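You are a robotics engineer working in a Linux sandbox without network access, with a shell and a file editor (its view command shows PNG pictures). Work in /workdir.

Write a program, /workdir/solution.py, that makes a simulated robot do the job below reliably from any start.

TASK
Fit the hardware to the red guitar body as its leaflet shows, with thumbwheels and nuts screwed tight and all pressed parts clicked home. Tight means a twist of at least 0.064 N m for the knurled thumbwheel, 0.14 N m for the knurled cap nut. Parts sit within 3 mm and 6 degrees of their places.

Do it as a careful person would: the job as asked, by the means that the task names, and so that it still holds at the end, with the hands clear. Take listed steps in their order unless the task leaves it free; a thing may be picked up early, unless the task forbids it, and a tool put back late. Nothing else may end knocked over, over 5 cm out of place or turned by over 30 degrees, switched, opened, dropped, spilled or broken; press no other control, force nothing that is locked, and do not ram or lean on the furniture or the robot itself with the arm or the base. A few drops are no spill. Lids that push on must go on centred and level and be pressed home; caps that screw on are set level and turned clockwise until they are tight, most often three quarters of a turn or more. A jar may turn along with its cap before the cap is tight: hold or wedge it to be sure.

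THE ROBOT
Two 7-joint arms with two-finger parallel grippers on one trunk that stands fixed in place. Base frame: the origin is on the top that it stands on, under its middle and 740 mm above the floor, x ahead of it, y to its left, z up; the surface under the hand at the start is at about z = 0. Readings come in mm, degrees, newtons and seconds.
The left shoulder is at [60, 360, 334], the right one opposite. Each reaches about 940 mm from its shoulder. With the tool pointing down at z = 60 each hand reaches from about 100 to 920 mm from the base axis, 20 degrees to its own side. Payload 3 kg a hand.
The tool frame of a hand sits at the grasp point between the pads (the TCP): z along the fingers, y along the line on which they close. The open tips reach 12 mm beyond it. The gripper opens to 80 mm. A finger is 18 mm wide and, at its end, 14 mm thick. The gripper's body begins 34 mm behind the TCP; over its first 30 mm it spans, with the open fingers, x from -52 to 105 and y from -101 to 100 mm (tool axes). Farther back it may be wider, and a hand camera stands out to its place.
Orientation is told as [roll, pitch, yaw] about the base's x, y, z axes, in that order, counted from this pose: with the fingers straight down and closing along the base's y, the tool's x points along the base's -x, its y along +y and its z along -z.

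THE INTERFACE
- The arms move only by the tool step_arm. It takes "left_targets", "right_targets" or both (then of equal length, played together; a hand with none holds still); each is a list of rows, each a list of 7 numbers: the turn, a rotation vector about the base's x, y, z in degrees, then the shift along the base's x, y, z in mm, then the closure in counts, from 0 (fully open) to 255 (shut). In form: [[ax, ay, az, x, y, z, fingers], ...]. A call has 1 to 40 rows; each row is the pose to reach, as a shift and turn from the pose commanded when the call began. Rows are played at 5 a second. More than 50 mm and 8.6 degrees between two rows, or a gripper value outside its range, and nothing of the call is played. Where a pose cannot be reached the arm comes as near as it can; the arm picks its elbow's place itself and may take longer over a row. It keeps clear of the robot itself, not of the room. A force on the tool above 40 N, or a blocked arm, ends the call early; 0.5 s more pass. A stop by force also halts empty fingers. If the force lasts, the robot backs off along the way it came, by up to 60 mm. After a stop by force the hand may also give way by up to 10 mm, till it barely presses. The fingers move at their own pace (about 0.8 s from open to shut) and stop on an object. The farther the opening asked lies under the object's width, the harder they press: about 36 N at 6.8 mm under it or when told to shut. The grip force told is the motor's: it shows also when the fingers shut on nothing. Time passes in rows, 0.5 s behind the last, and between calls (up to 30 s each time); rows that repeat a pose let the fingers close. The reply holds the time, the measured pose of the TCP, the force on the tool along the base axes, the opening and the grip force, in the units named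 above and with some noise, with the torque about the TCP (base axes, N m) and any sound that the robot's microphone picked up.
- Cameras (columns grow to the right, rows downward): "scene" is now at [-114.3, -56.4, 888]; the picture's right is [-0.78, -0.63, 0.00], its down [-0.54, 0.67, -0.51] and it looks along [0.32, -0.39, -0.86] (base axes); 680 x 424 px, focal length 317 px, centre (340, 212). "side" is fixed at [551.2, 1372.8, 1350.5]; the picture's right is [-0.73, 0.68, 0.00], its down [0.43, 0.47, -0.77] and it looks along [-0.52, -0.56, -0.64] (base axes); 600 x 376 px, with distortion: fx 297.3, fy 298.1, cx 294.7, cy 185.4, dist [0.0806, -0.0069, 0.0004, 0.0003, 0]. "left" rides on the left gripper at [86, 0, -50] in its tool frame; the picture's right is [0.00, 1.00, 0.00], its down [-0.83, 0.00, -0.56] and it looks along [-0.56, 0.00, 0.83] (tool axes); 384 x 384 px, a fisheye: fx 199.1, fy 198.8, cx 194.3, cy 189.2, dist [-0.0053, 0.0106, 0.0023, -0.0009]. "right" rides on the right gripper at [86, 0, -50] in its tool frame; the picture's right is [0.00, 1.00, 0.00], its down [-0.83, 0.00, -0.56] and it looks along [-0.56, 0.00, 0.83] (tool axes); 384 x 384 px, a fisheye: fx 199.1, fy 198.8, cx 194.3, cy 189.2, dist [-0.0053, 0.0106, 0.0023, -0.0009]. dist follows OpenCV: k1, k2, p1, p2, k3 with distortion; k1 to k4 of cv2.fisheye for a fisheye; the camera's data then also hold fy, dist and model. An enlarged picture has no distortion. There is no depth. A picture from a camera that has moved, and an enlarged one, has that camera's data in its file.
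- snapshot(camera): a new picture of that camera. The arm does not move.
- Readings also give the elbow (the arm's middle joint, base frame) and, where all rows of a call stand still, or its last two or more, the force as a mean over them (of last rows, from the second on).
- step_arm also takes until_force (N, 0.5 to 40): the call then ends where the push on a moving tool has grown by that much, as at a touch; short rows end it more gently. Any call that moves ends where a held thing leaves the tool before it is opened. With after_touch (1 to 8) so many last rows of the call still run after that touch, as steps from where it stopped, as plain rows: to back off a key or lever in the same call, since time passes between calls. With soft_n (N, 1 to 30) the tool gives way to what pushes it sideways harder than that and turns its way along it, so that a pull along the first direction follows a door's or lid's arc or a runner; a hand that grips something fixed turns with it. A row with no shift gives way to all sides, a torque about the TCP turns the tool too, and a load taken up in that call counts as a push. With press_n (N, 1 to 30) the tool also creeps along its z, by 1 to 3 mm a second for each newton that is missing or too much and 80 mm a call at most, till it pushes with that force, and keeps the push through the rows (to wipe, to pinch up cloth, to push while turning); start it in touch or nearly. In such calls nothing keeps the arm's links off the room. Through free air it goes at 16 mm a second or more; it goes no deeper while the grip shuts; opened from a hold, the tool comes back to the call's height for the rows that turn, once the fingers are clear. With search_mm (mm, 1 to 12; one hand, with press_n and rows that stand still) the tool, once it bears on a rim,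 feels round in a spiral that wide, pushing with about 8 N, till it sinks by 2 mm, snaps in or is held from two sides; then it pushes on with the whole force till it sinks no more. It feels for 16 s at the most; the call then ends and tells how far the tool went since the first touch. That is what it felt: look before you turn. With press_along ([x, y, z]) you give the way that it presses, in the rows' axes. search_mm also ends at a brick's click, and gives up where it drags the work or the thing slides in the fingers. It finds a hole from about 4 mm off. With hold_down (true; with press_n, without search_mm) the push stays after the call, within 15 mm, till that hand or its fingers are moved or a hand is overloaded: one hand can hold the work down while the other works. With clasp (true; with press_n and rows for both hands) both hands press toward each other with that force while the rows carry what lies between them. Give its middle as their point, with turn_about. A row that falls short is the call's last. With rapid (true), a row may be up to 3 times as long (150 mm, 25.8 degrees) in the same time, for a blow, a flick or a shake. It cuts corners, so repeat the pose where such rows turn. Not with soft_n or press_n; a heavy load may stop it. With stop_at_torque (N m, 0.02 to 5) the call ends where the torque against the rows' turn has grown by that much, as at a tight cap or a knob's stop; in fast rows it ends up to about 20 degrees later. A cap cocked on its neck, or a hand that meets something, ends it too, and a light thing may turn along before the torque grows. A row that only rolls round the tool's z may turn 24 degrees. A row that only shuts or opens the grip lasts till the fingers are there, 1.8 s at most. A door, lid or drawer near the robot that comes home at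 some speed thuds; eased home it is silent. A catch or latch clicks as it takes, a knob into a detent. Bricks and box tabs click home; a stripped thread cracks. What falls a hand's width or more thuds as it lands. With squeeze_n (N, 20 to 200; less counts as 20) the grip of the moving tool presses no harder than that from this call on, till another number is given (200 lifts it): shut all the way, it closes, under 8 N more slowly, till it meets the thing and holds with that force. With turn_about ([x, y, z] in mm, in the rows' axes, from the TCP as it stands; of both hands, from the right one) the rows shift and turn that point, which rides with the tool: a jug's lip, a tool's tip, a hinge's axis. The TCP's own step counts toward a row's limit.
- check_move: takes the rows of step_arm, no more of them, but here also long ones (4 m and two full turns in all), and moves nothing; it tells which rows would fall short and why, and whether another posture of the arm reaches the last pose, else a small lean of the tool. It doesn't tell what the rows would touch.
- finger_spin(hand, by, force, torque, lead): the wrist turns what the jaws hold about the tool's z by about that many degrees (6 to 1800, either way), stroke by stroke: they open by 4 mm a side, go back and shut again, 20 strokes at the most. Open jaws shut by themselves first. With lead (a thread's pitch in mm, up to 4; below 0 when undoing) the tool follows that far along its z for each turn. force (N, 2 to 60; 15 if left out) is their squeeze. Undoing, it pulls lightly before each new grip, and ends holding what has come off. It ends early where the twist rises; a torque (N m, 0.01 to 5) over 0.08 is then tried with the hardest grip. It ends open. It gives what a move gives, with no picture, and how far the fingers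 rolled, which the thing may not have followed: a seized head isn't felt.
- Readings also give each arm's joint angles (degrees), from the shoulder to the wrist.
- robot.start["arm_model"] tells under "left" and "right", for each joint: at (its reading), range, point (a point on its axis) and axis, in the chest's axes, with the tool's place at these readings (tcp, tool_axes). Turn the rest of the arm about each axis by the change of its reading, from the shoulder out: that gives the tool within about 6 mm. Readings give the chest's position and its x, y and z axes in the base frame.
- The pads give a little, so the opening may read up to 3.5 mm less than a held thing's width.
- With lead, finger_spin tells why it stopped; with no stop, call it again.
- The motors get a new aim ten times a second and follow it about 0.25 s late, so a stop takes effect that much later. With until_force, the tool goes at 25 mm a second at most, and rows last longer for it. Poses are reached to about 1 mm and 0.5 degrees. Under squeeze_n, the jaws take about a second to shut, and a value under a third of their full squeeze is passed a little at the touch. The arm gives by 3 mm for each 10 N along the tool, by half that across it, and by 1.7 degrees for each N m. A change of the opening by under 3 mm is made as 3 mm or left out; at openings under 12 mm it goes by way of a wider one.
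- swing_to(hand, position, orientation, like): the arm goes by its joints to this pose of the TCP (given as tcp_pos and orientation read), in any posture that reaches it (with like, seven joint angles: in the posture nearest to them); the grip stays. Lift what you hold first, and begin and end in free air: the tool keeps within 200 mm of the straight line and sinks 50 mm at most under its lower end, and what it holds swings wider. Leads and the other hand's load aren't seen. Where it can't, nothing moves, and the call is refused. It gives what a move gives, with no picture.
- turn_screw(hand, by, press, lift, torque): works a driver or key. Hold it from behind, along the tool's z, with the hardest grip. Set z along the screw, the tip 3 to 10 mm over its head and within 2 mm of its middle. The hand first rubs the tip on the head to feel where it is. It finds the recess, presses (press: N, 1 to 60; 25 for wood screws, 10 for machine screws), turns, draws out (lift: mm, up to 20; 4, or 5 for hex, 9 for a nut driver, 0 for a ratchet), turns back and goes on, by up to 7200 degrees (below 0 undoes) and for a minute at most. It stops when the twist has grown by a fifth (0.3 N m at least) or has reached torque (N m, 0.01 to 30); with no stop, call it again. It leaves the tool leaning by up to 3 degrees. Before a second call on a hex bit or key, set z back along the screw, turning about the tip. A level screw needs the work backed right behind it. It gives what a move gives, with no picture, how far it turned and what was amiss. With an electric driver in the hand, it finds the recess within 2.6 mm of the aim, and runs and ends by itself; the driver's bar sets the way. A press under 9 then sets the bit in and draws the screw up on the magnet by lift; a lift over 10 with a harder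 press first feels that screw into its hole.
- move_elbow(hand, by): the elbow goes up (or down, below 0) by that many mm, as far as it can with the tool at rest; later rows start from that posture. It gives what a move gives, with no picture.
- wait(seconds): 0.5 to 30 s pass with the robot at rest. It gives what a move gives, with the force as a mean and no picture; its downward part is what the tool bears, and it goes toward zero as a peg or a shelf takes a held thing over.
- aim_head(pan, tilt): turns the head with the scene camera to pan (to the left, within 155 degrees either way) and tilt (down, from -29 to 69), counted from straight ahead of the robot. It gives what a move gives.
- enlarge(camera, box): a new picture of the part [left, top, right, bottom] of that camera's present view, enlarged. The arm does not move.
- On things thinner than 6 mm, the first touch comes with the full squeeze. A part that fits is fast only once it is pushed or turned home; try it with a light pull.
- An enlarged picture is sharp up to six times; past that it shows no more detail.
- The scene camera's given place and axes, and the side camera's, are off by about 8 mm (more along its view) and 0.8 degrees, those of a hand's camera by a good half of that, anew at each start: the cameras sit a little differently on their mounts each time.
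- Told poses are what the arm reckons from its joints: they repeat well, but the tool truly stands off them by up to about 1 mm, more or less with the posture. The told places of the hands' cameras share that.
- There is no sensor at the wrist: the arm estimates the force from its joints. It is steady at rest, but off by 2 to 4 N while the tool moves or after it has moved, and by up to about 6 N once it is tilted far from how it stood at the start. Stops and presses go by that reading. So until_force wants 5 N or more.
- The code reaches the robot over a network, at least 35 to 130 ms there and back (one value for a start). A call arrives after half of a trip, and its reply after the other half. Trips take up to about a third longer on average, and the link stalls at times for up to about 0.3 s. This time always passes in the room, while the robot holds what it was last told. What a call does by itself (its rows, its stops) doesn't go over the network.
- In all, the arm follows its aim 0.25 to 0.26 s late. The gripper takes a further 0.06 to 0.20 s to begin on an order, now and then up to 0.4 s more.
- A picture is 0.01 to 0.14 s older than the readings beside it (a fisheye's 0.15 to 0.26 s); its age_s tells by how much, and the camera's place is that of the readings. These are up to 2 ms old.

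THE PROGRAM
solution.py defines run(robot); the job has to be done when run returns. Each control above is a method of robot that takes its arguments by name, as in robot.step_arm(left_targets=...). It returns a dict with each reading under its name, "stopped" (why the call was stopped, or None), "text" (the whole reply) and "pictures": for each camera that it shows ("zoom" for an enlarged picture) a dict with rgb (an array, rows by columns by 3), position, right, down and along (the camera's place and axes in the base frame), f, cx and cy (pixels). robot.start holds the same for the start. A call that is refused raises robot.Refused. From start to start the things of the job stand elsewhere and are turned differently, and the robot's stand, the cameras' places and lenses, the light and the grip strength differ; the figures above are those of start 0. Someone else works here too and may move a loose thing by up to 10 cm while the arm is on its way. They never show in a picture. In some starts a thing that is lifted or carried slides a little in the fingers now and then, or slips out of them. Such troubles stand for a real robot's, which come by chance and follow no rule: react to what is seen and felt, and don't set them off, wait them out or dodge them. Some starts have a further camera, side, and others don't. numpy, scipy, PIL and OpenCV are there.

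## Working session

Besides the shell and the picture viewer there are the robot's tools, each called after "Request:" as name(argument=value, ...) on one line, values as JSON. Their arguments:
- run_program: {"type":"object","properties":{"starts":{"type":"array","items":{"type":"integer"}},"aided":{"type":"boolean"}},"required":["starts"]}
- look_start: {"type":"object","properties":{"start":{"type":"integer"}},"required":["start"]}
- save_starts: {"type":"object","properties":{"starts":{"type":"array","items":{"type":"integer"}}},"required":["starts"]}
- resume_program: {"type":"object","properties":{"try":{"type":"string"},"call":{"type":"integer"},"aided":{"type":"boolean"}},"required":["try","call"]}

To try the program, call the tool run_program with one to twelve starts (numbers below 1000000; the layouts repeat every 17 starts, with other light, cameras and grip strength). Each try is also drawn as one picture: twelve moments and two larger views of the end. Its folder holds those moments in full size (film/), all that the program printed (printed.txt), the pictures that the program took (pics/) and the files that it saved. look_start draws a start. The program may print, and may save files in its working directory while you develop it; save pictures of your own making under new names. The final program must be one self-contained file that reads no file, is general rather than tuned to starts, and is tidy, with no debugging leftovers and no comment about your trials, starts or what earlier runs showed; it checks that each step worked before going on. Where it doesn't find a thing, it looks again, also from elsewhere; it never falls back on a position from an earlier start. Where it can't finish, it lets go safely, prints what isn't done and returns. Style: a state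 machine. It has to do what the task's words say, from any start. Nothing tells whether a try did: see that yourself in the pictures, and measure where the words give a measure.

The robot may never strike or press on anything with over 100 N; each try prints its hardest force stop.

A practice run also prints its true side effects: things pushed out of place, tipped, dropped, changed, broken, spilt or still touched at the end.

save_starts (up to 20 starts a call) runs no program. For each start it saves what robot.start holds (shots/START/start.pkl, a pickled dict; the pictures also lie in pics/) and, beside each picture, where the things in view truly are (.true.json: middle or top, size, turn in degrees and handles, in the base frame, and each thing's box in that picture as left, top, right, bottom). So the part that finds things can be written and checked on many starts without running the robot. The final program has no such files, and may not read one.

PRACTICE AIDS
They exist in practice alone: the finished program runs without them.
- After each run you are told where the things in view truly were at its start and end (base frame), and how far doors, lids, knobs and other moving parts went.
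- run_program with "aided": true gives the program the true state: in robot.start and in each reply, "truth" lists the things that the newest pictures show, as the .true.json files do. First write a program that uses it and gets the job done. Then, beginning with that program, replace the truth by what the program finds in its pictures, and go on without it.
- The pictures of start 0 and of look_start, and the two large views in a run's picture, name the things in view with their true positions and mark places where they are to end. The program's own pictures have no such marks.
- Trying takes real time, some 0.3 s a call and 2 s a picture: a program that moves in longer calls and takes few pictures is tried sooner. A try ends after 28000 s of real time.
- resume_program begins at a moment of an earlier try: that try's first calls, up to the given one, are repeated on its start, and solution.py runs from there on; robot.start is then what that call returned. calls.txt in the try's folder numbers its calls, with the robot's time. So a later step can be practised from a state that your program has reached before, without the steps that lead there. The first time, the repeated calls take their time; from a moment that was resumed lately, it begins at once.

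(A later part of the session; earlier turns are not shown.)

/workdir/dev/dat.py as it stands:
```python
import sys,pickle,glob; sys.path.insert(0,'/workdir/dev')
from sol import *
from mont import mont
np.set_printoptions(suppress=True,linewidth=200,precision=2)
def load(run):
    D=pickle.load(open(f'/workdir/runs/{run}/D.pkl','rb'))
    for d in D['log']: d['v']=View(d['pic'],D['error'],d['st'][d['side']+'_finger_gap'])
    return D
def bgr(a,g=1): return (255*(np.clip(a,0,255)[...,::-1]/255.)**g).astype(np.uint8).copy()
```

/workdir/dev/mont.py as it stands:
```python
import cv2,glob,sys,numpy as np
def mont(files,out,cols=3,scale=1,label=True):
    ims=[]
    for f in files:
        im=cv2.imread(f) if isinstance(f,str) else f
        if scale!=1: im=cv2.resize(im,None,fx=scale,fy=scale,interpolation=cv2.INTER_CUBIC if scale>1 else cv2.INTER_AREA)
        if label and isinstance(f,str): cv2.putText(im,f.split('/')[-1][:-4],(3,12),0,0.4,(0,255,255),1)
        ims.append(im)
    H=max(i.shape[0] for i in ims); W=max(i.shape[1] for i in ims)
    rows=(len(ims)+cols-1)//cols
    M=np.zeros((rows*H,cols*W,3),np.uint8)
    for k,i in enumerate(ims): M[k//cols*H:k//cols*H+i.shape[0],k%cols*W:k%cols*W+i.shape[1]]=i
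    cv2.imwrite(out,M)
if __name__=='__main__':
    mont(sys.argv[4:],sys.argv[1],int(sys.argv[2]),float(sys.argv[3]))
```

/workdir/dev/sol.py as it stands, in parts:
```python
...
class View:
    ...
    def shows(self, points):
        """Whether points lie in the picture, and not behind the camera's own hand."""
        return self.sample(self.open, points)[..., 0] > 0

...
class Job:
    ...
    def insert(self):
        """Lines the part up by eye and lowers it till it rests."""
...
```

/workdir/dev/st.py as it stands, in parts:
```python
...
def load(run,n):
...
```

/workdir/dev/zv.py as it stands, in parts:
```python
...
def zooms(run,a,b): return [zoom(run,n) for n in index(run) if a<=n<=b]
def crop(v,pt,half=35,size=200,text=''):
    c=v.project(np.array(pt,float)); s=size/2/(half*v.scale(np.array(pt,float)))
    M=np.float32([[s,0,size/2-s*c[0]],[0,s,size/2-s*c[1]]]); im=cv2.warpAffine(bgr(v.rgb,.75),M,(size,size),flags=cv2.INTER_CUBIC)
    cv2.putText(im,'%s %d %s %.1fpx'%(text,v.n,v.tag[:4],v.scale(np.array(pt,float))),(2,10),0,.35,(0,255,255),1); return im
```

```bash
cd /workdir; cat src/40_view.py; cat dev/st.py dev/zv.py dev/sl.sh
```

```text
# ---------------------------------------------------------------------------------- seeing

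CAMERA = np.array([[0, -0.8269, -0.5623, 86.2], [1, 0, 0, 0], [0, -0.5623, 0.8269, -50.85], [0, 0, 0, 1]])


class View:
    """An undistorted picture of a hand camera. `error` holds that camera's mounting error and tilt."""

    def __init__(self, picture, error, gap):
        self.rgb, self.f = picture["rgb"], picture["f"]
        self.centre = np.array([picture["cx"], picture["cy"]])
        self.told = np.eye(4)
        self.told[:3] = np.transpose([picture[key] for key in ("right", "down", "along", "position")])
        self.told[:3, :3] = Rotation.from_matrix(self.told[:3, :3]).as_matrix()
        self.correct(error)
        self.open = np.ones(self.rgb.shape[:2], np.uint8)
        for low, high in hand_boxes(gap)[np.r_[:2, -6:0]]:
            skin = carry(self.tool, box_skin(low - 0.7, high + 0.7, 30))
            ahead = skin[(skin - self.eye) @ self.camera[:3, 2] > 5]
            cv2.fillConvexPoly(self.open, cv2.convexHull(np.round(self.project(ahead)).astype(np.int32)), 0)
        self.open[:3] = self.open[-3:] = self.open[:, :3] = self.open[:, -3:] = 0

    def correct(self, error):
        level = self.told.copy()
        level[:3, :3] = twist((0, 0, 0, *error[6:]))[:3, :3] @ level[:3, :3]
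        self.camera, self.tool = level @ twist(error[:6]), level @ inverse(CAMERA)
        self.eye = self.camera[:3, 3]

    def project(self, points):
        local = (points - self.eye) @ self.camera[:3, :3]
        return self.f * local[..., :2] / np.maximum(local[..., 2:], 1e-3) + self.centre

    def shows(self, points):
        """Whether points lie in the picture, and not behind the camera's own hand."""
        return self.sample(self.open, points)[..., 0] > 0

    def without(self, outline):
        """The view without what lies behind an outline."""
        view = copy.copy(self)
        view.open = cv2.fillPoly(self.open.copy(), [np.round(self.project(outline).clip(-1e4, 1e4)).astype(np.int32)], 0)
        return view

    def shrunk(self, factor):
        """The view with fewer pixels, in which edges are wider."""
        view = copy.copy(self)
        view.f, view.centre = self.f / factor, (self.centre + 0.5) / factor - 0.5
        tones, view.open = (cv2.resize(image, None, fx=1 / factor, fy=1 / factor, interpolation=cv2.INTER_AREA)
                            for image in (self.tones, self.open))
        view.grain = edge_field(cv2.GaussianBlur(tones, (0, 0), 1.0), 2.5)
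        return view

    def scale(self, point):
        """Pixels for each mm at a point."""
        return self.f / np.linalg.norm(point - self.eye)

    @cached_property
    def tones(self):
        """The picture on a scale on which equal contrasts are equal steps, in light and in shadow."""
        return cv2.GaussianBlur(np.log(self.rgb.astype(np.float32) + 12), (0, 0), 1.0)

    @cached_property
    def grain(self):
        return edge_field(self.tones, 2.5)

    @cached_property
    def tints(self):
        """The picture's colours as they differ from those of the green mat near by."""
        tints = self.tones @ np.float32([[1 / 3, 1, 0], [1 / 3, -1, 1], [1 / 3, 0, -1]])
        mat = np.float32((tints[..., 1:2] < -0.025) & (tints[..., 2:] > 0.05)) * self.open[..., None]
        small = cv2.resize(np.dstack([tints * mat, mat]), None, fx=0.125, fy=0.125, interpolation=cv2.INTER_AREA)
        near = cv2.GaussianBlur(small, (0, 0), 3 * self.f / self.eye[2]) + 0.01 * small.mean((0, 1)) + 1e-9
        return tints - cv2.resize(near[..., :3] / near[..., 3:], self.open.shape[::-1])

    def slide(self, point, z):
        """Moves a point along its line of sight to the height z."""
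        return self.eye + (point - self.eye) * (z - self.eye[2]) / (point[2] - self.eye[2])

    def sample(self, image, points):
        return pick(image, self.project(points))

    def find_edges(self, image, points, tangents, reach, rising=False):
        """Searches across model edges for the image's edges: their pixels, normals and strengths."""
        pixels = self.project(points)
        along = unit(self.project(points + 0.1 * tangents) - pixels)
        across = np.c_[-along[:, 1], along[:, 0]]
        reach = max(2.5, reach * self.scale(points.mean(0)))
        steps = np.arange(-np.ceil(reach) - 1, np.ceil(reach) + 1.1, 0.5)
        lines = pixels[:, None] + steps[:, None] * across[:, None]
        profile = sum(pick(image, lines + side * along[:, None]) for side in (-1.5, 0, 1.5)) / 3
        slope, steps = profile[:, 4:] - profile[:, :-4], steps[2:-2]
        slope = slope[..., 0] if rising else np.linalg.norm(slope, axis=2)
        peaks = (slope[:, 1:-1] >= slope[:, :-2]) & (slope[:, 1:-1] > slope[:, 2:])
        best = 1 + np.argmax(peaks * slope[:, 1:-1] * np.exp(-0.5 * (steps[1:-1] / reach) ** 2), 1)
        before, peak, after = (slope[np.arange(len(best)), best + k] for k in (-1, 0, 1))
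        shift = steps[best] + np.clip(0.25 * (before - after) / np.minimum(before - 2 * peak + after, -1e-6), -0.5, 0.5)
        return pixels + shift[:, None] * across, across, peak * peaks.any(1) * self.shows(points)


def pick(image, pixels):
    """The image's values at these pixels, with the channels last."""
    grid = np.clip(pixels, -10, 5000).astype(np.float32).reshape(len(pixels), -1, 2)
    values = cv2.remap(image, grid[..., 0], grid[..., 1], cv2.INTER_LINEAR, borderMode=cv2.BORDER_REPLICATE)
    return values.reshape(*pixels.shape[:-1], -1)


def edge_field(tones, blur):
    """Two channels that hold each edge's direction as a doubled angle, with a length of about 1 on a clear edge."""
    gx, gy = (cv2.Sobel(tones, cv2.CV_32F, *order, scale=1 / 8) for order in ((1, 0), (0, 1)))
    xx, yy, xy = dot(gx, gx), dot(gy, gy), dot(gx, gy)
    energy = 0.5 * (xx + yy) + cv2.GaussianBlur(xx + yy, (0, 0), blur) * 0.7 + 0.0004
    return np.dstack([xx - yy, 2 * xy]) / energy[..., None]


def ground_grid(centre, half, cell, z):
    """A rectangle of level points round a centre; rows run along x, columns along y."""
    axes = [middle + np.arange(-reach, reach + cell / 2, cell) for middle, reach in zip(centre, np.broadcast_to(half, 2))]
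    return np.stack(np.meshgrid(*axes, [z], indexing="ij"), -1)[:, :, 0]


def redness(rgb):
    """A channel in which the lacquer stands out, whatever white glare lies on it."""
    return cv2.GaussianBlur(rgb.astype(np.float32) @ np.float32([1, -2, 1]), (0, 0), 1.0)


def spot_guitar(view):
    """The guitar's rough pose from its red top with the cavities in it, or None."""
    grid = ground_grid(view.slide(view.eye + view.camera[:3, 2], GUITAR_TOP), 520, 2, GUITAR_TOP)
    red = view.sample(redness(view.rgb) / (view.rgb.mean(2, dtype=np.float32) + 10), grid)[..., 0]
    red = (np.clip(red * 4, -1, 1) * view.shows(grid)).astype(np.float32)
    patch = ground_grid((0, 0), 240, 2, 0)
    best, found = 0.55, None
    for yaw in range(-20, 21, 2):
        body = np.zeros(patch.shape[:2], np.uint8)
        corners = carry(pose(yaw=yaw), at_height(GUITAR_OUTLINE, 0))[:, 1::-1]
        cv2.fillPoly(body, [np.round(corners / 2 + 120).astype(np.int32)], 1)
        local = carry(pose(yaw=-yaw), patch)
        top = body * np.all([cavity.distance(local) > 0 for cavity in GUITAR_CAVITIES], 0)
        template = ((2.0 * top - 1) * cv2.dilate(body, np.ones((15, 15)))).astype(np.float32)
        match = cv2.filter2D(red, -1, template, borderType=cv2.BORDER_CONSTANT) / np.abs(template).sum()
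        if match.max() > best:
            best, found = match.max(), pose(*grid[np.unravel_index(match.argmax(), match.shape)], yaw=yaw)
    return found


def fit_guitar(views, cavities, guitar, error, guitar_known=False):
    """Fits a camera's error, and the guitar's pose unless it is known, to the rims of the cavities."""
    points, normals = (np.vstack(part) for part in zip(*(cavity.outline(3) for cavity in cavities)))
    points, tangents = at_height(points, 0), at_height(normals[:, ::-1] * (-1, 1), 0)
    images = [redness(view.rgb) for view in views]
    spread = np.r_[[8] * 3, [1] * 3, 0.05, 0.05, 0.01, [0.01 if guitar_known else 100] * 3]

    def placed(values):
        for view in views:
            view.correct(values[:9])
        return guitar @ pose(*values[9:11], yaw=values[11])

    def misses(values):
        rim = carry(placed(values), points)
        return np.concatenate([dot(view.project(rim) - pixels, across)[strength > 6]
                               for view, (pixels, across, strength) in zip(views, seen)] + [values / spread])

    values = np.r_[error, 0, 0, 0]
    for reach in (10, 8, 5, 3, 1.5, 0.8, 0.8):
        T = placed(values)
        seen = [view.find_edges(image, carry(T, points), tangents @ T[:3, :3].T, reach, rising=True)
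                for view, image in zip(views, images)]
        result = least_squares(misses, values, loss="cauchy", f_scale=max(0.5, reach / 2))
        values = result.x
    shown = sum(view.shows(carry(T, points)).sum() for view in views)
    return placed(values), values[:9], (np.abs(result.fun[:-12]) < 1).sum() / max(shown, 100)


def edge_match(view, poses, points, tangents):
    """For a stack of poses: how well a picture follows a shape's edge at each point, and how much of it shows there."""
    placed = carry(poses, points)
    pixels = view.project(placed)
    step = view.project(carry(poses, points + 0.1 * tangents)) - pixels
    along = unit(step)
    doubled = np.stack([along[..., 1] ** 2 - along[..., 0] ** 2, -2 * along[..., 0] * along[..., 1]], -1)
    length = 10 * dot(step, along) / view.scale(poses[0, :3, 3])
    return dot(pick(view.grain, pixels), doubled), pick(view.open, pixels)[..., 0] * length


def agreement(view, shape, T):
    """How well the edges of a shape that should show are there: about 1 if all are clear."""
    (match,), (length,) = edge_match(view, T[None], *shape.edges(carry(inverse(T), view.eye)))
    return match[length > 0].sum() / max((length > 0).sum(), 0.3 * len(match))


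def evidence(views, shape, poses):
    """For each of a stack of like poses, the length of the edges that the pictures bear out, less those that they lack."""
    middle, total = inverse(poses[len(poses) // 2]), 0
    for view in views:
        edges = shape.edges(carry(middle, view.eye))
        matches = (edge_match(view, poses[k:k + 200], *edges) for k in range(0, len(poses), 200))
        total += np.concatenate([dot(match - 0.25, length) for match, length in matches])
    return total


def offsets(**ranges):
    """A stack of small poses: a grid over the named coordinates."""
    return np.array([pose(**dict(zip(ranges, values))) for values in itertools.product(*ranges.values())])


@cache
def surroundings(turning):
    """The poses that a thing may have come to by a small mishap."""
    steps = np.arange(-14, 14.1)
    return offsets(x=steps, y=steps, yaw=np.arange(-10, 10.1, 2) if turning else [0])


def best_pose(views, shape, poses):
    return poses[np.argmax(evidence(views, shape, poses))]


def fit_shape(views, shape, start, frame, spread, reaches=(1.2, 0.7, 0.4)):
    """Refines a shape's pose on the pictures' edges. `spread` is the expected shift and turn in the axes of `frame`."""
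    spread, values = np.maximum(spread, 1e-3), np.zeros(6)

    def placed(values):
        return frame @ twist(values) @ inverse(frame) @ start

    def misses(values):
        T = placed(values)
        off = np.concatenate([dot(view.project(carry(T, points)) - pixels, across) / view.scale(T[:3, 3]) * weight
                              for view, points, pixels, across, weight in seen])
        return np.r_[np.sign(off) * reach / 2 * np.sqrt(np.log1p((2 * off / reach) ** 2)), 0.8 * values / spread]

    for reach in reaches:
        T, seen = placed(values), []
        for view in views:
            points, tangents = shape.edges(carry(inverse(T), view.eye))
            pixels, across, strength = view.find_edges(view.tones, carry(T, points), tangents @ T[:3, :3].T, reach)
            seen.append((view, points, pixels, across, np.sqrt(np.clip(strength / 0.25 - 0.15, 0, 1))))
        values = least_squares(misses, values, x_scale=spread, max_nfev=12).x
    return placed(values)
# load a saved state of a run as a Job with a stand-in robot
import sys,pickle,glob,re
sys.path.insert(0,'/workdir/dev')
from sol import *
import sol
np.set_printoptions(suppress=True,linewidth=200,precision=2)
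class R: pass
def load(run,n):
    fs=sorted(glob.glob('/workdir/runs/%s/s[0-9]*.pkl'%run)); f=[f for f in fs if int(f[-8:-4])<=n][-1]
    d=pickle.load(open(f,'rb')); N=int(re.search(r'start(\d+)',run).group(1))
    r=R(); r.start=pickle.load(open('/workdir/shots/%d/start.pkl'%(N%17),'rb')); job=Job(r)
    room=d['room']; job.room=room; job.seats=d['seats']; job.chores=d['chores']; job.part=d['part']; job.strikes=d['strikes']; job.surveys=d['surveys']
    kinds={k.name:k for k in vars(sol).values() if isinstance(k,Kind)}
    room.__dict__.setdefault('decoys',[])
    for p in room.parts+job.seats+job.chores+[job.part]*bool(job.part)+room.decoys:
        if isinstance(p.kind,Tipped): p.kind.upright=kinds[p.kind.name]
        else: p.kind=kinds[p.kind.name]
    for a,e,c in zip(job.arms,d['errors'],d['cal']):
        a.room=room; a.error=e; a.calibrated=c; a.rest=np.array(Arm.PARKED[a.side],float); a.reply=dict(r.start); a.reply[a.side+'_joint angles']=a.rest
    return job
# zoom pictures of a run as Views, by call number
import sys,glob,json,re,pickle,functools
sys.path.insert(0,'/workdir/dev')
from st import *
from mont import mont
from pfit import draw
from dat import bgr
@functools.cache
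def index(run):
    fs=sorted(glob.glob('/workdir/runs/%s/pics/*_zoom.png'%run),key=lambda f:int(f.split('/')[-1].split('_')[0])); out={}; gap=80; tag=''; k=0
    for l in open('/workdir/runs/%s/tap.txt'%run):
        if l.startswith('=='): tag=l[3:].strip()
        m=re.search(r' gap([\d.]+)',l)
        if m: gap=float(m.group(1))
        if re.match(r'\d+ enlarge',l) and k<len(fs): out[int(l.split()[0])]=(fs[k],gap,tag,'left' if 'camera=left' in l else 'right'); k+=1
    return out
@functools.cache
def errors(run):
    d=pickle.load(open(sorted(glob.glob('/workdir/runs/%s/s[0-9]*.pkl'%run))[-1],'rb')); return dict(zip(('right','left'),d['errors']))
def zoom(run,n):
    f,gap,tag,side=index(run)[n]; p=json.load(open(f[:-4]+'.json')); p['rgb']=cv2.imread(f)[...,::-1].copy()
    v=View(p,errors(run)[side],gap); v.n,v.tag=n,tag; return v
def zooms(run,a,b): return [zoom(run,n) for n in index(run) if a<=n<=b]
def crop(v,pt,half=35,size=200,text=''):
    c=v.project(np.array(pt,float)); s=size/2/(half*v.scale(np.array(pt,float)))
    M=np.float32([[s,0,size/2-s*c[0]],[0,s,size/2-s*c[1]]]); im=cv2.warpAffine(bgr(v.rgb,.75),M,(size,size),flags=cv2.INTER_CUBIC)
    cv2.putText(im,'%s %d %s %.1fpx'%(text,v.n,v.tag[:4],v.scale(np.array(pt,float))),(2,10),0,.35,(0,255,255),1); return im
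#!/bin/bash
# short log: one line per seat; smooth seats are squeezed
python3 - "$@" <<'P'
import sys,re
def out(line):
    if '<<' in line or 'SEEK' in line or 'NUDGE' in line or '@' in re.sub(r'(SIGHT|SET_DOWN|PRESS)@\d+','',line): print(line[:900])
    elif ' OK' in line: print('  ok',line.split()[0],re.sub(r' \[.*','',line.split(' ',1)[1])[-14:],line[line.index(' OK')+3:],end=';')
    else: print('  rel',re.sub(r'(SIGHT|SET_DOWN)@\d+ ?','',line),end=';')
for d in sys.argv[1:]:
    print('\n=====',d); line=''
    for l in open('/workdir/runs/%s/log.txt'%d):
        l=l.rstrip()
        m=re.match(r'  \[(\d+) (\d+)s cpu\d+\] (\w+) ?(.*)',l)
        if m:
            n,t,s,x=m.groups()
            if s=='CHOOSE': 
                if ' ' in line and not re.search(r'SIGHT@\d+$',line): out(line); line=''
                line=line or '%s/%ss'%(n,t)
            elif s=='LOCATE': line+=' '+re.sub(r' +',' ',re.sub(r' q\[.*','',x).replace(' at ',' ').replace('. ',' ').replace('.]',']')).replace('[ ','[')
            elif s=='STROKE': line+=' @%s'%n+re.sub(r' +',' ',x.replace('. ',' ').replace('.]',']')).replace('[ ','[')
            elif s in('SNAP','SCREW','RELEASE'): line+=' %s:%s'%(s[:3],x.replace(' snapped=False','').replace(' snapped=True','!'))
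            elif s in('SIGHT','SEEK','SURVEY','RECOVER','SET_DOWN','NUDGE','PRESS','FINISH'): line+=' %s@%s'%(s,n)
        elif l.startswith('      #') or l.startswith('   stock'): pass
        elif l.startswith('Step'): line+=' OK'+l[l.index('fitted')+6:] if 'fitted' in l else l
        else: line+=' <<%s>>'%re.sub(r'; the commanded.*|stopped (in row \d+ )?\(\w+ hand\): ','',l)[:160]
    print(line)
P
```

```bash
cd /workdir; ls runs | tail -14; for d in runs/037_*; do echo "== $d"; grep -v '^  ' $d/log.txt | grep -v '^Step' | cut -c1-110 | sort | uniq -c | sort -rn | head -12; done
```

```text
035_start66
036_start4
037_start204
037_start205
037_start206
037_start207
037_start208
037_start209
037_start210
037_start211
037_start215
037_start216
037_start217
037_start220
== runs/037_start204
      7 INSERT (output jack): it has shifted in the fingers
      4 LOCATE (output jack): it is not where it was
      3 The pickup ring has not been found.
      3 SET_DOWN (bridge): something lies where it was to go
      2 CARRY (pickup ring): the swing was stopped: stopped (right hand): the held thing left the tool; the commanded 
      2 CARRY (output jack): it cannot be fitted as it lies in the fingers
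      1 SKIPPING pickup ring []
      1 SKIPPING output jack ['output jack']
      1 SET_DOWN (output jack): it has turned by 25 degrees in the fingers
      1 SET_DOWN (output jack): it has turned by 13 degrees in the fingers
      1 RAKE (tailpiece): the swing was stopped: stopped (right hand): the held thing left the tool; the commanded pos
      1 PICK (output jack): the hand does not get up: stopped in row 5 (right hand): the held thing left the tool; the
== runs/037_start205
      6 CARRY (tailpiece): the right arm cannot swing there
      1 The thumbwheel has not been found.
      1 LOCATE (knob): it is not where it was
      1 All the hardware is fitted.
== runs/037_start206
      8 PICK (thumbwheel): the hand did not get down to it
      3 LOCATE (cap nut): it is not where it was
      2 The tailpiece has not been found.
      2 INSERT (cap nut): it sticks 9.6 mm above its seat
      2 INSERT (cap nut): it sticks 9.5 mm above its seat
      2 CARRY (cap nut): the swing was stopped: stopped (right hand): the held thing left the tool; the commanded pose
      1 The cap nut lies beside its place.
      1 The cap nut is not home yet (+7.1 mm, 0.06).
      1 SKIPPING tailpiece []
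      1 SKIPPING bridge ['bridge']
      1 SET_DOWN (cap nut): the swing was stopped: stopped (right hand): the held thing left the tool; the commanded p
      1 RAKE (tailpiece): the swing was stopped: stopped (right hand): the held thing left the tool; the commanded pos
== runs/037_start207
      4 LOCATE (cap nut): it is not where it was
      3 The cap nut has not been found.
      2 INSERT (cap nut): it has shifted in the fingers
      2 CARRY (cap nut): it cannot be fitted as it lies in the fingers
      1 The cap nut lies beside its place.
      1 The cap nut is not home yet (+3.4 mm, -0.00).
      1 The cap nut is not home yet (+1.6 mm, 0.14).
      1 SKIPPING cap nut []
      1 SET_DOWN (knob): the swing was stopped: stopped (right hand): the held thing left the tool; the commanded pose
      1 PICK (pickup ring): the hand does not get up: stopped in row 4 (right hand): the held thing left the tool; the
      1 PICK (cap nut): the hand does not get up: stopped in row 4 (right hand): the held thing left the tool; the com
      1 LOCATE (tailpiece): it is not where it was
== runs/037_start208
      3 The pickguard has not been found.
      2 RAKE (tailpiece): the hand did not get down to it
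      1 The pickguard is not home yet (+2.7 mm, 1.10).
      1 The pickguard is not home yet (+2.7 mm, 1.09).
      1 The pickguard is not home yet (+2.5 mm, 1.08).
      1 SKIPPING pickguard []
      1 INSERT (control panel): it sticks 6.5 mm above its seat
      1 INSERT (control panel): it has turned by 22 degrees in the fingers
      1 CARRY (control panel): it cannot be fitted as it lies in the fingers
      1 CARRY (battery): it cannot be fitted as it lies in the fingers
      1 All the hardware is fitted.
== runs/037_start209
      1 PICK (knob): the fingers shut to 0.0 mm
      1 LOCATE (thumbwheel): the left arm cannot swing there
      1 All the hardware is fitted.
== runs/037_start210
      1 SKIPPING cap nut ['cap nut']
      1 RAKE (tailpiece): it has turned by 25 degrees in the fingers
      1 PICK (gold pickup): the hand did not get down to it
      1 NUDGE (cap nut): the hand did not get down to it
== runs/037_start211
      4 SET_DOWN (battery): something lies where it was to go
      3 The output jack has not been found.
      2 LOCATE (output jack): it is not where it was
      2 LOCATE (battery): it is not where it was
      1 The thumbwheel lies beside its place.
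      1 The thumbwheel is not home yet (+7.2 mm, 0.10).
      1 SKIPPING output jack []
      1 SKIPPING battery ['battery']
      1 SET_DOWN (battery): the swing was stopped: stopped (right hand): the held thing left the tool; the commanded p
      1 SET_DOWN (battery): it has turned by 29 degrees in the fingers
      1 PICK (thumbwheel): the hand does not get up: stopped in row 5 (right hand): the held thing left the tool; the 
      1 PICK (thumbwheel): the fingers shut to 0.0 mm
== runs/037_start215
      6 SET_DOWN (tailpiece): the left arm cannot swing there
      3 The output jack has not been found.
      1 SKIPPING output jack []
      1 PICK (thumbwheel): the hand does not get up: stopped in row 5 (right hand): the held thing left the tool; the 
      1 PICK (output jack): the hand does not get up: stopped in row 5 (right hand): the held thing left the tool; the
      1 All the hardware is fitted.
== runs/037_start216
      1 All the hardware is fitted.
== runs/037_start217
      5 LOCATE (battery): it is not where it was
      4 SET_DOWN (battery): something lies where it was to go
      3 The bridge has not been found.
      3 PICK (battery): the hand did not get down to it
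      3 CARRY (tailpiece): the right arm cannot swing there
      1 SKIPPING bridge []
      1 SKIPPING battery []
      1 SET_DOWN (pickup ring): something lies where it was to go
      1 SET_DOWN (battery): the swing was stopped: stopped (right hand): the held thing left the tool; the commanded p
      1 PICK (pickup ring): the hand does not get up: stopped in row 7 (right hand): the held thing left the tool; the
      1 PICK (output jack): the fingers shut to 0.0 mm
      1 PICK (bridge): the hand does not get up: stopped in row 5 (right hand): the held thing left the tool; the comm
== runs/037_start220
      6 RAKE (tailpiece): the hand did not get down to it
      4 PICK (knob): the fingers shut to 39.8 mm
      3 PICK (knob): the fingers shut to 40.0 mm
      2 PICK (knob): the fingers shut to 40.1 mm
      2 PICK (knob): the fingers shut to 39.4 mm
      2 LOCATE (black pickup): the left arm cannot swing there
      1 SKIPPING tailpiece ['knob', 'tailpiece']
      1 RAKE (tailpiece): the swing was stopped: stopped (right hand): the held thing left the tool; the commanded pos
      1 PICK (tailpiece): the hand does not get up: stopped in row 4 (right hand): the held thing left the tool; the c
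      1 PICK (knob): the fingers shut to 39.6 mm
      1 PICK (black pickup): the fingers shut to 77.4 mm
```

```bash
cd /workdir; grep -n "cannot swing" -B3 runs/037_start205/log.txt | head -30; n=$(grep -n "== CARRY" runs/037_start205/tap.txt | head -30); echo "$n" | head; awk '/== CARRY/{c++} c==1||c==2' runs/037_start205/tap.txt | head -24 | cut -c1-330
```

```text
57-  [264 368s cpu29] PICK 
58-      #276 see_held d [ 0.28 -0.18 -0.2   0.01 -0.17 -0.03] 1.16
59-  [277 382s cpu29] CARRY 
60:CARRY (tailpiece): the right arm cannot swing there
61-  [284 396s cpu29] RECOVER 
62-  [284 396s cpu29] CARRY 
63:CARRY (tailpiece): the right arm cannot swing there
64-  [290 406s cpu29] RECOVER 
65-  [290 406s cpu29] CARRY 
66:CARRY (tailpiece): the right arm cannot swing there
--
74-  [313 437s cpu30] PICK 
75-      #320 see_held d [ 0.08 -0.14 -0.19  0.03 -0.27 -0.06] 1.15
76-  [321 446s cpu31] CARRY 
77:CARRY (tailpiece): the right arm cannot swing there
78-  [328 459s cpu31] RECOVER 
79-  [328 459s cpu31] CARRY 
80:CARRY (tailpiece): the right arm cannot swing there
81-  [334 469s cpu31] RECOVER 
82-  [334 469s cpu31] CARRY 
83:CARRY (tailpiece): the right arm cannot swing there
313:== CARRY
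322:== CARRY
330:== CARRY
367:== CARRY
376:== CARRY
384:== CARRY
426:== CARRY
474:== CARRY
678:== CARRY
802:== CARRY
== CARRY
278 384s swing_to like=[-41.5, -2.0, -17.4, 160.5, -2.1, 21.7, -42.2] -> [256.3, -680.8, 118.0] F[-2.2, -1.2, -1.5] gap18.4 q[-56, -2, -2, 160, -1, 22, -43] 
279 386s swing_to like=[-13.3, 0.4, -21.8, 157.4, -0.2, 22.6, -35.0] -> [380.9, -586.6, 118.4] F[-3.1, -2.8, -1.2] gap18.4 q[-44, 0, 8, 157, 0, 23, -35] 
280 389s swing_to like=[-13.3, 0.4, -21.8, 157.4, -0.2, 22.6, -35.0] -> [381.4, -586.0, 117.7] F[-2.8, -2.7, -0.4] gap18.4 q[-43, 0, 8, 157, 0, 22, -35] 
281 391s swing_to like=[-13.3, 0.4, -21.8, 157.4, -0.2, 22.6, -35.0] -> [381.3, -586.1, 117.6] F[-2.8, -2.7, -0.6] gap18.4 q[-43, 0, 8, 157, 0, 22, -35] 
282 392s swing_to like=[-13.3, 0.4, -21.8, 157.4, -0.2, 22.6, -35.0] -> [381.3, -586.1, 117.6] F[-2.9, -2.7, -0.4] gap18.4 q[-43, 0, 8, 157, 0, 22, -35] 
283 394s swing_to like=[-13.3, 0.4, -21.8, 157.4, -0.2, 22.6, -35.0] -> [381.3, -586.1, 117.6] F[-2.8, -2.7, -0.5] gap18.4 q[-43, 0, 8, 157, 0, 22, -35] 
284 396s swing_to like=[-13.3, 0.4, -21.8, 157.4, -0.2, 22.6, -35.0] -> [381.3, -586.1, 117.6] F[-2.8, -2.6, -0.4] gap18.4 q[-43, 0, 8, 157, 0, 22, -35] 
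== RECOVER
== CARRY
285 397s swing_to like=[-13.3, 0.4, -21.8, 157.4, -0.2, 22.6, -35.0] -> [381.3, -586.1, 117.6] F[-2.8, -2.7, -0.4] gap18.4 q[-43, 0, 8, 157, 0, 22, -35] 
286 399s swing_to like=[-13.3, 0.4, -21.8, 157.4, -0.2, 22.6, -35.0] -> [381.3, -586.1, 117.6] F[-2.9, -2.8, -0.5] gap18.4 q[-43, 0, 8, 157, 0, 22, -35] 
287 401s swing_to like=[-13.3, 0.4, -21.8, 157.4, -0.2, 22.6, -35.0] -> [381.3, -586.1, 117.6] F[-2.8, -2.7, -0.5] gap18.4 q[-43, 0, 8, 157, 0, 22, -35] 
288 402s swing_to like=[-13.3, 0.4, -21.8, 157.4, -0.2, 22.6, -35.0] -> [381.3, -586.1, 117.6] F[-2.8, -2.8, -0.4] gap18.4 q[-43, 0, 8, 157, 0, 22, -35] 
289 404s swing_to like=[-13.3, 0.4, -21.8, 157.4, -0.2, 22.6, -35.0] -> [381.3, -586.1, 117.6] F[-2.8, -2.7, -0.4] gap18.4 q[-43, 0, 8, 157, 0, 22, -35] 
290 406s swing_to like=[-13.3, 0.4, -21.8, 157.4, -0.2, 22.6, -35.0] -> [381.3, -586.1, 117.6] F[-2.9, -2.7, -0.5] gap18.4 q[-43, 0, 8, 157, 0, 22, -35] 
== RECOVER
```

```bash
cd /workdir; cat dev/tap.py; dev/sl.sh 037_start220 037_start206 | cut -c1-1300
```

```text
# wraps the robot: logs calls, keeps every picture with the truth beside it
import pickle,time,re,numpy as np
def short(v):
    if isinstance(v,list) and v and isinstance(v[0],list): return '%dx%s'%(len(v),np.round(v[-1],1).tolist())
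    return str(np.round(v,1).tolist()) if isinstance(v,(list,float)) else str(v)
class Tap:
    def __init__(s,robot,keep=True):
        s.r=robot; s.start=robot.start; s.Refused=robot.Refused; s.log=[]; s.tag=''; s.last=robot.start; s.f=open('tap.txt','w',buffering=1); s.n=0; s.keep=keep
    def __getattr__(s,name):
        f=getattr(s.r,name)
        def call(**k):
            a=' '.join('%s=%s'%(x.replace('_targets',''),short(y)) for x,y in k.items() if x not in('position','orientation','hand'))
            side=k.get('hand') or k.get('camera') or ('left' if 'left_targets' in k else 'right')
            try: r=f(**k)
            except s.r.Refused as e: s.f.write('   REFUSED %s %s: %s\n'%(name,a,e)); raise
            s.n+=1
            if 'clock' in r and 'right_tcp_pos' in r:
                s.last=r; txt=' / '.join(l for l in r['text'].split('\n') if not re.match(r'(left|right)[_ ]|chest|clock|head pan|stops so far',l))
                s.f.write('%d %.0fs %s %s -> %s F%s gap%s q%s %s\n'%(s.n,r['clock'],name,a,r[side+'_tcp_pos'],r[side+'_ft_force'],r[side+'_finger_gap'],np.round(r[side+'_joint angles']).astype(int).tolist(),re.sub(r'; the commanded.*| \((right|left) hand\)','',txt)[:240]))
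            else: s.f.write('%d %s %s %s\n'%(s.n,name,a,r['text'][:300].replace('\n',' / ') if name=='check_move' else ''))
            if name in('enlarge','snapshot') and s.keep:
                s.log.append(dict(tag=s.tag,side=k['camera'],pic=list(r['pictures'].values())[0],truth=r.get('truth'),st={a:b for a,b in s.last.items() if a not in('pictures','arm_model','truth')}))
            return r
        return call
    def save(s,**extra): pickle.dump(dict(log=s.log,**extra),open('D.pkl','wb'))

===== 037_start220
 SURVEY@31
  rel 112/140s thumbwheel [317 -915 0] right c148 relay tilt24 ;  rel 150/208s bridge [126 -589 0] right c234 relay tilt26 ;  rel 190/262s battery [231 -263 0] right c162 relay tilt32 ;226/309s SIGHT@226 black pickup [208 -410 0] left c251 relay tilt1 <<LOCATE (black pickup): the left arm cannot swing there>> RECOVER@260 SEEK@262
275/384s black pickup [208 -410 0] left c347 relay tilt10 <<PICK (black pickup): the fingers shut to 77.4 mm>> RECOVER@293 SEEK@296
309/432s black pickup [207 -409 0] left c457 relay tilt4 <<LOCATE (black pickup): the left arm cannot swing there>> RECOVER@317 SEEK@319
332/481s tailpiece [156 -778 0] right c184 wield tilt38 @362[207 -409][-20 46] c257 tilt40 @382[189 -362][6 29] c408 tilt26 @397[198 -338][29 -3] c606 tilt42 @413[222 -342][23 66] c421 tilt38 SET_DOWN@427
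  rel 439/677s black pickup [238 -275 0] right c188 relay tilt36 ;478/730s SIGHT@478 knob [401 -685 0] right c203 relay tilt0 <<PICK (knob): the fingers shut to 40.1 mm>> RECOVER@501 SEEK@504
511/774s knob [401 -685 0] right c270 relay tilt1 <<PICK (knob): the fingers shut to 40.0 mm>> RECOVER@529 SEEK@532
539/812s knob [402 -685 0] right c274 relay tilt24 <<PICK (knob): the fingers shut to 40.0 mm>> RECOVER@557 SURVEY@560
633/928s SIGHT@633 knob [401 -684 0] right c372 relay tilt6 <<PICK (knob): the fingers shut to 40.1 mm>> RECOVER@651 SEEK@654
661/992s knob [402 -685 0] right c334 relay tilt26 <<PICK (knob): the fingers shut to 40.0 mm>> RECOVER@679 SEEK@682
689/1030s knob [401 -684 0] right c411 relay tilt14 <<PICK (knob): the fingers shut to 39.6 mm>> RECOVER@702 SEEK@705
712/1064s knob [401 -684 0] right c427 relay tilt44 <<PICK (knob): the fingers shut to 39.4 mm>> RECOVER@730 SEEK@733
740/1102s tailpiece [110 -818 0] right c96 wield tilt52 @768[402 -684][2 -16] c656 tilt25 @786[401 -684][15 -5] c648 tilt7 @799[401 -684][2 -16] c598 tilt6 @817[401 -685][14 -8] c586 tilt16 @836[402 -684][15 -5] c693 tilt18 <<RAKE (tailpiece): the hand did not get down to it>> RECOVER@840 SET_DOWN@841
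851/1292s knob [402 -684 0] right c522 relay tilt2 <<PICK (knob): the fingers shut to 39.4 mm>> RECOVER@867 SURVEY@870
947/1432s SIGHT@947 tailpiece [110 -837 0] right c66 wield tilt52 @980[404 -684][-0 -16] c590 tilt6 @998[403 -684][29 -2] c603 tilt25 <<RAKE (tailpiece): the hand did not get down to it>> RECOVER@1007 SET_DOWN@1008
1019/1558s tailpiece [111 -837 0] right c105 wield tilt52 @1047[402 -683][0 -18] c653 tilt35 @1067[401 -683][0 -16] c713 tilt24 @1080[401 -683][15 -7] c628 tilt14 @1100[407 -683][23 -3] c424 tilt16 <<RAKE (tailpiece): the hand did not get down to it>> RECOVER@1104 SET_DOWN@1105
1116/1721s knob [407 -683 0] right c297 relay tilt0 <<PICK (knob): the fingers shut to 39.8 mm>> RECOVER@1132 SEEK@1135
1142/1757s knob [402 -686 0] right c438 relay tilt36 <<PICK (knob): the fingers shut to 39.8 mm>> RECOVER@1155 SEEK@1158
1165/1793s tailpiece [111 -837 0] right c200 wield tilt38 @1194[402 -685][15 -7] c707 tilt35 @1212[402 -684][3 -15] c697 tilt21 @1230[402 -684][16 -4] c607 tilt3 @1248[401 -684][0 -16] c629 tilt15 @1263[401 -684][19 -2] c605 tilt29 <<RAKE (tailpiece): the hand did not get down to it>> RECOVER@1269 SET_DOWN@1270
1281/1978s knob [401 -684 0] right c573 relay tilt6 <<PICK (knob): the fingers shut to 39.8 mm>> RECOVER@1300 SURVEY@1303
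1384/2130s SIGHT@1384 tailpiece [110 -837 0] right c234 wield tilt38 @1415[401 -684][1 -16] c671 tilt9 @1430[401 -684][2 -16] c701 tilt6 @1448[401 -684][2 -16] c714 tilt16 @1461[401 -684][15 -4] c685 tilt12 @1474[401 -684][1 -16] c736 tilt16 @1496[401 -684][15 -8] c733 tilt47 @1519[401 -684][0 -16] c702 tilt14 @1533[401 -684][1 -16] c701 tilt20 @1550[401 -684][15 -7] c743 tilt41 <<RAKE (tailpiece): the hand did not get down to it>> RECOVER@1554 SET_DOWN@1555
1566/2465s tailpiece [131 -837 0] right c103 wield tilt52 <<RAKE (tailpiece): the swing was stopped: the held thing left the tool>> RECOVER@1591 SEEK@1593
  rel 1600/2506s tailpiece [432 -561 50] right c47 relay tilt0 ;1631/2542s knob [401 -684 0] right c577 relay tilt22 <<PICK (knob): the fingers shut to 39.8 mm>> RECOVER@1650 SEEK@1653
1660/2603s tailpiece [111 -817 0] right c100 wield tilt52 <<PICK (tailpiece): the hand does not get up: the held thing left the tool>> RECOVER@1679 SEEK@1682
  rel 1690/2642s tailpiece [108 -818 0] right c44 relay tilt0 ;1724/2679s tailpiece [111 -817 0] right c221 wield tilt38 @1750[401 -684][0 -15] c764 tilt20 @1768[401 -684][3 -16] c668 tilt18 @1781[401 -684][1 -15] c740 tilt15 @1799[401 -684][16 -4] c729 tilt40 <<RAKE (tailpiece): the hand did not get down to it>> <<SKIPPING tailpiece ['knob', 'tailpiece']>> SET_DOWN@1808
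  ok 1817/2827s thumbwheel  (+0.3 mm, 0.86).;  ok 1932/3088s thumbwheel  (+0.2 mm, 0.83).;  ok 2045/3350s bridge  (+0.1 mm, 0.86).;  ok 2088/3395s cap nut  (+0.1 mm, 0.73).;2236/3767s cap nut [552 -109 0] right c31 square tilt0 REL:h6.4 SCR: OK (+0.1 mm, 0.75).

===== 037_start206
 SURVEY@30
  rel 106/136s tailpiece [305 -390 0] right c162 relay tilt2 ;145/202s SIGHT@145 tailpiece [411 -487 0] right c132 wield tilt52 <<RAKE (tailpiece): the swing was stopped: the held thing left the tool>> RECOVER@179 SEEK@181 SURVEY@197
290/425s SIGHT@290 bridge [115 -473 0] right c1273 drag[17 5 -0] tilt45 NUDGE@303 SIGHT@315 SIGHT@319 cap nut [404 368 0] right c45 relay tilt7 SET_DOWN@344 <<SET_DOWN (cap nut): the swing was stopped: the held thing left the tool>> RECOVER@345 SEEK@347
358/589s SIGHT@358 SEEK@362
  rel 370/606s cap nut [344 311 0] right c49 relay tilt0 ;  rel 402/643s toggle switch [115 -248 0] left c240 relay tilt29 ;464/733s SIGHT@464 SEEK@467 SURVEY@489
565/869s SIGHT@565 SEEK@571 SURVEY@587
664/1014s SIGHT@664 SIGHT@670 knob [506 -307 0] right c581 drag[-41 -30 -0] tilt1 NUDGE@683 SIGHT@690 knob [467 -335 0] right c74 relay tilt17 SET_DOWN@715
  rel 724/1167s knob [222 -303 0] left c182 relay tilt0 ;764/1223s <<The tailpiece has not been found.>> SURVEY@764
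866/1379s SIGHT@866 bridge [115 -473 0] right c802 drag[60 18 -0] tilt50 NUDGE@884 <<NUDGE (bridge): the hand did not get down to it>> RECOVER@893 SEEK@895
904/1476s <<The tailpiece has not been found.>> <<SKIPPING tailpiece []>>
  ok 904/1476s thumbwheel  (+0.2 mm, 0.94).;1016/1770s thumbwheel [390 -422 0] right c80 square tilt0 <<PICK (thumbwheel): the hand did not get down to it>> RECOVER@1033 SEEK@1035
1042/1797s thumbwheel [390 -422 0] right c84 square tilt0 <<PICK (thumbwheel): the hand did not get down to it>> RECOVER@1054 SEEK@1056
1063/1824s thumbwheel [390 -422 0] right c131 square tilt0 <<PICK (thumbwheel): the hand did not get down to it>> RECOVER@1075 SEEK@1077
1084/1851s thumbwheel [390 -422 0] right c185 square tilt0 <<PICK (thumbwheel): the hand did not get down to it>> RECOVER@1101 SEEK@1103
1110/1877s thumbwheel [390 -422 0] right c191 square tilt0 <<PICK (thumbwheel): the hand did not get down to it>> RECOVER@1127 SEEK@1129
1136/1904s thumbwheel [390 -422 0] right c302 square tilt0 <<PICK (thumbwheel): the hand did not get down to it>> RECOVER@1150 SURVEY@1152
1229/2031s SIGHT@1229 thumbwheel [390 -422 0] right c130 relay tilt20 <<PICK (thumbwheel): the hand did not get down to it>> RECOVER@1247 SEEK@1249
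1256/2077s thumbwheel [390 -422 0] right c137 relay tilt20 <<PICK (thumbwheel): the hand did not get down to it>> RECOVER@1273 SEEK@1275
  rel 1282/2109s thumbwheel [390 -422 0] right c150 relay tilt16 ;  ok 1311/2146s thumbwheel  (+0.1 mm, 0.77).;1416/2406s bridge [116 -473 0] right c1413 drag[5 -4 0] tilt34 NUDGE@1431 SIGHT@1443 <<SKIPPING bridge ['bridge']>>
1448/2478s cap nut [271 113 0] right c63 square tilt0 <<LOCATE (cap nut): it is not where it was>> RECOVER@1456 SEEK@1457
  ok 1464/2528s cap nut  (+0.1 mm, 0.75).;1636/3007s cap nut [273 110 0] right c48 square tilt0 REL:h7.5 SCR: <<The cap nut lies beside its place.>> <<The cap nut is not home yet (+7.1 mm, 0.06).>>
1707/3153s SIGHT@1707 SEEK@1713
  rel 1720/3166s cap nut [328 -249 50] right c143 relay tilt0 ;1760/3216s cap nut [629 -426 0] right c10 square tilt0 <<CARRY (cap nut): the swing was stopped: the held thing left the tool>> RECOVER@1777 SEEK@1779
1786/3246s SIGHT@1786 SEEK@1790
  rel 1797/3255s cap nut [616 -355 0] right c271 relay tilt26 ;1831/3297s cap nut [269 134 0] right c39 square tilt0 <<INSERT (cap nut): it sticks 9.5 mm above its seat>> RECOVER@1866 SET_DOWN@1867
1879/3370s cap nut [269 154 0] right c30 square tilt0 <<INSERT (cap nut): it sticks 9.6 mm above its seat>> RECOVER@1913 <<INSERT (cap nut): it sticks 9.6 mm above its seat>> RECOVER@1931 <<INSERT (cap nut): it sticks 9.5 mm above its seat>> RECOVER@1948 SET_DOWN@1949
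1962/3506s cap nut [269 154 0] right c32 square tilt0 <<LOCATE (cap nut): it is not where it was>> RECOVER@1967 SEEK@1968
1975/3519s cap nut [268 153 0] right c42 square tilt0 <<INSERT (cap nut): it sticks 9.7 mm above its seat>> RECOVER@2013 <<INSERT (cap nut): it sticks 9.8 mm above its seat>> RECOVER@2029 SET_DOWN@2030
2043/3628s cap nut [269 154 0] right c35 square tilt0 <<CARRY (cap nut): the swing was stopped: the held thing left the tool>> RECOVER@2065 SEEK@2067
2074/3664s cap nut [298 152 0] right c39 square tilt0 <<INSERT (cap nut): it sticks 8.5 mm above its seat>> RECOVER@2120 <<INSERT (cap nut): it sticks 8.8 mm above its seat>> RECOVER@2136 SET_DOWN@2137
2149/3778s cap nut [269 134 0] right c30 square tilt0 <<LOCATE (cap nut): it is not where it was>> RECOVER@2154 SEEK@2155
2162/3790s cap nut [267 134 0] right c44 square tilt0 <<PICK (cap nut): the fingers shut to 20.2 mm>> RECOVER@2175 SEEK@2178
```

```bash
cd /workdir; cat > dev/t33.py <<'E'
import sys; sys.path.insert(0,'/workdir/dev')
from zv import *
tr=pickle.load(open('/workdir/dev/truth.pkl','rb'))
print(type(tr)); 
try:
    for t in (tr[16].values() if isinstance(tr[16],dict) else tr[16]): print(t if not isinstance(t,dict) else (t.get('name'),t.get('centre')))
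except Exception as e: print(e)
run='037_start220'
vs=zooms(run,478,560)
ims=[crop(v,(401,-684,10),45,260) for v in vs if v.shows(np.array([[401,-684,10.]]))[0]]
cv2.imwrite('/workdir/pics/t33.png',np.vstack([np.hstack(ims[k:k+4]) for k in (0,4)]))
E
python3 dev/t33.py; grep "stock:" runs/037_start220/log.txt | head -2
```

```text
<class 'dict'>
None
[]
   stock: pickg(481,-148,14)1.22 ring(385,-108,14)1.18 ring(385,-192,14)1.17 thumb(286,-739,0)1.16 tailp(156,-778,0)1.14 thumb(317,-916,0)1.14* jack(262,-808,0)1.04 nut(582,-184,0)0.99 nut(552,-109,0)0.98 panel(320,-860,0)0.96 knob(562,-749,0)0.88 batte(231,-263,0)0.85* knob(565,-814,0)0.84 picku(208,-410,0)0.84* knob(355,-740,0)0.84 switc(221,-693,0)0.81 bridg(126,-589,0)0.77* cap(508,-782,22)0.75 picku(126,-90,0)0.63 knob(401,-685,0)0.51*
   stock: found [ 316.6 -915.4    0. ] -0
```

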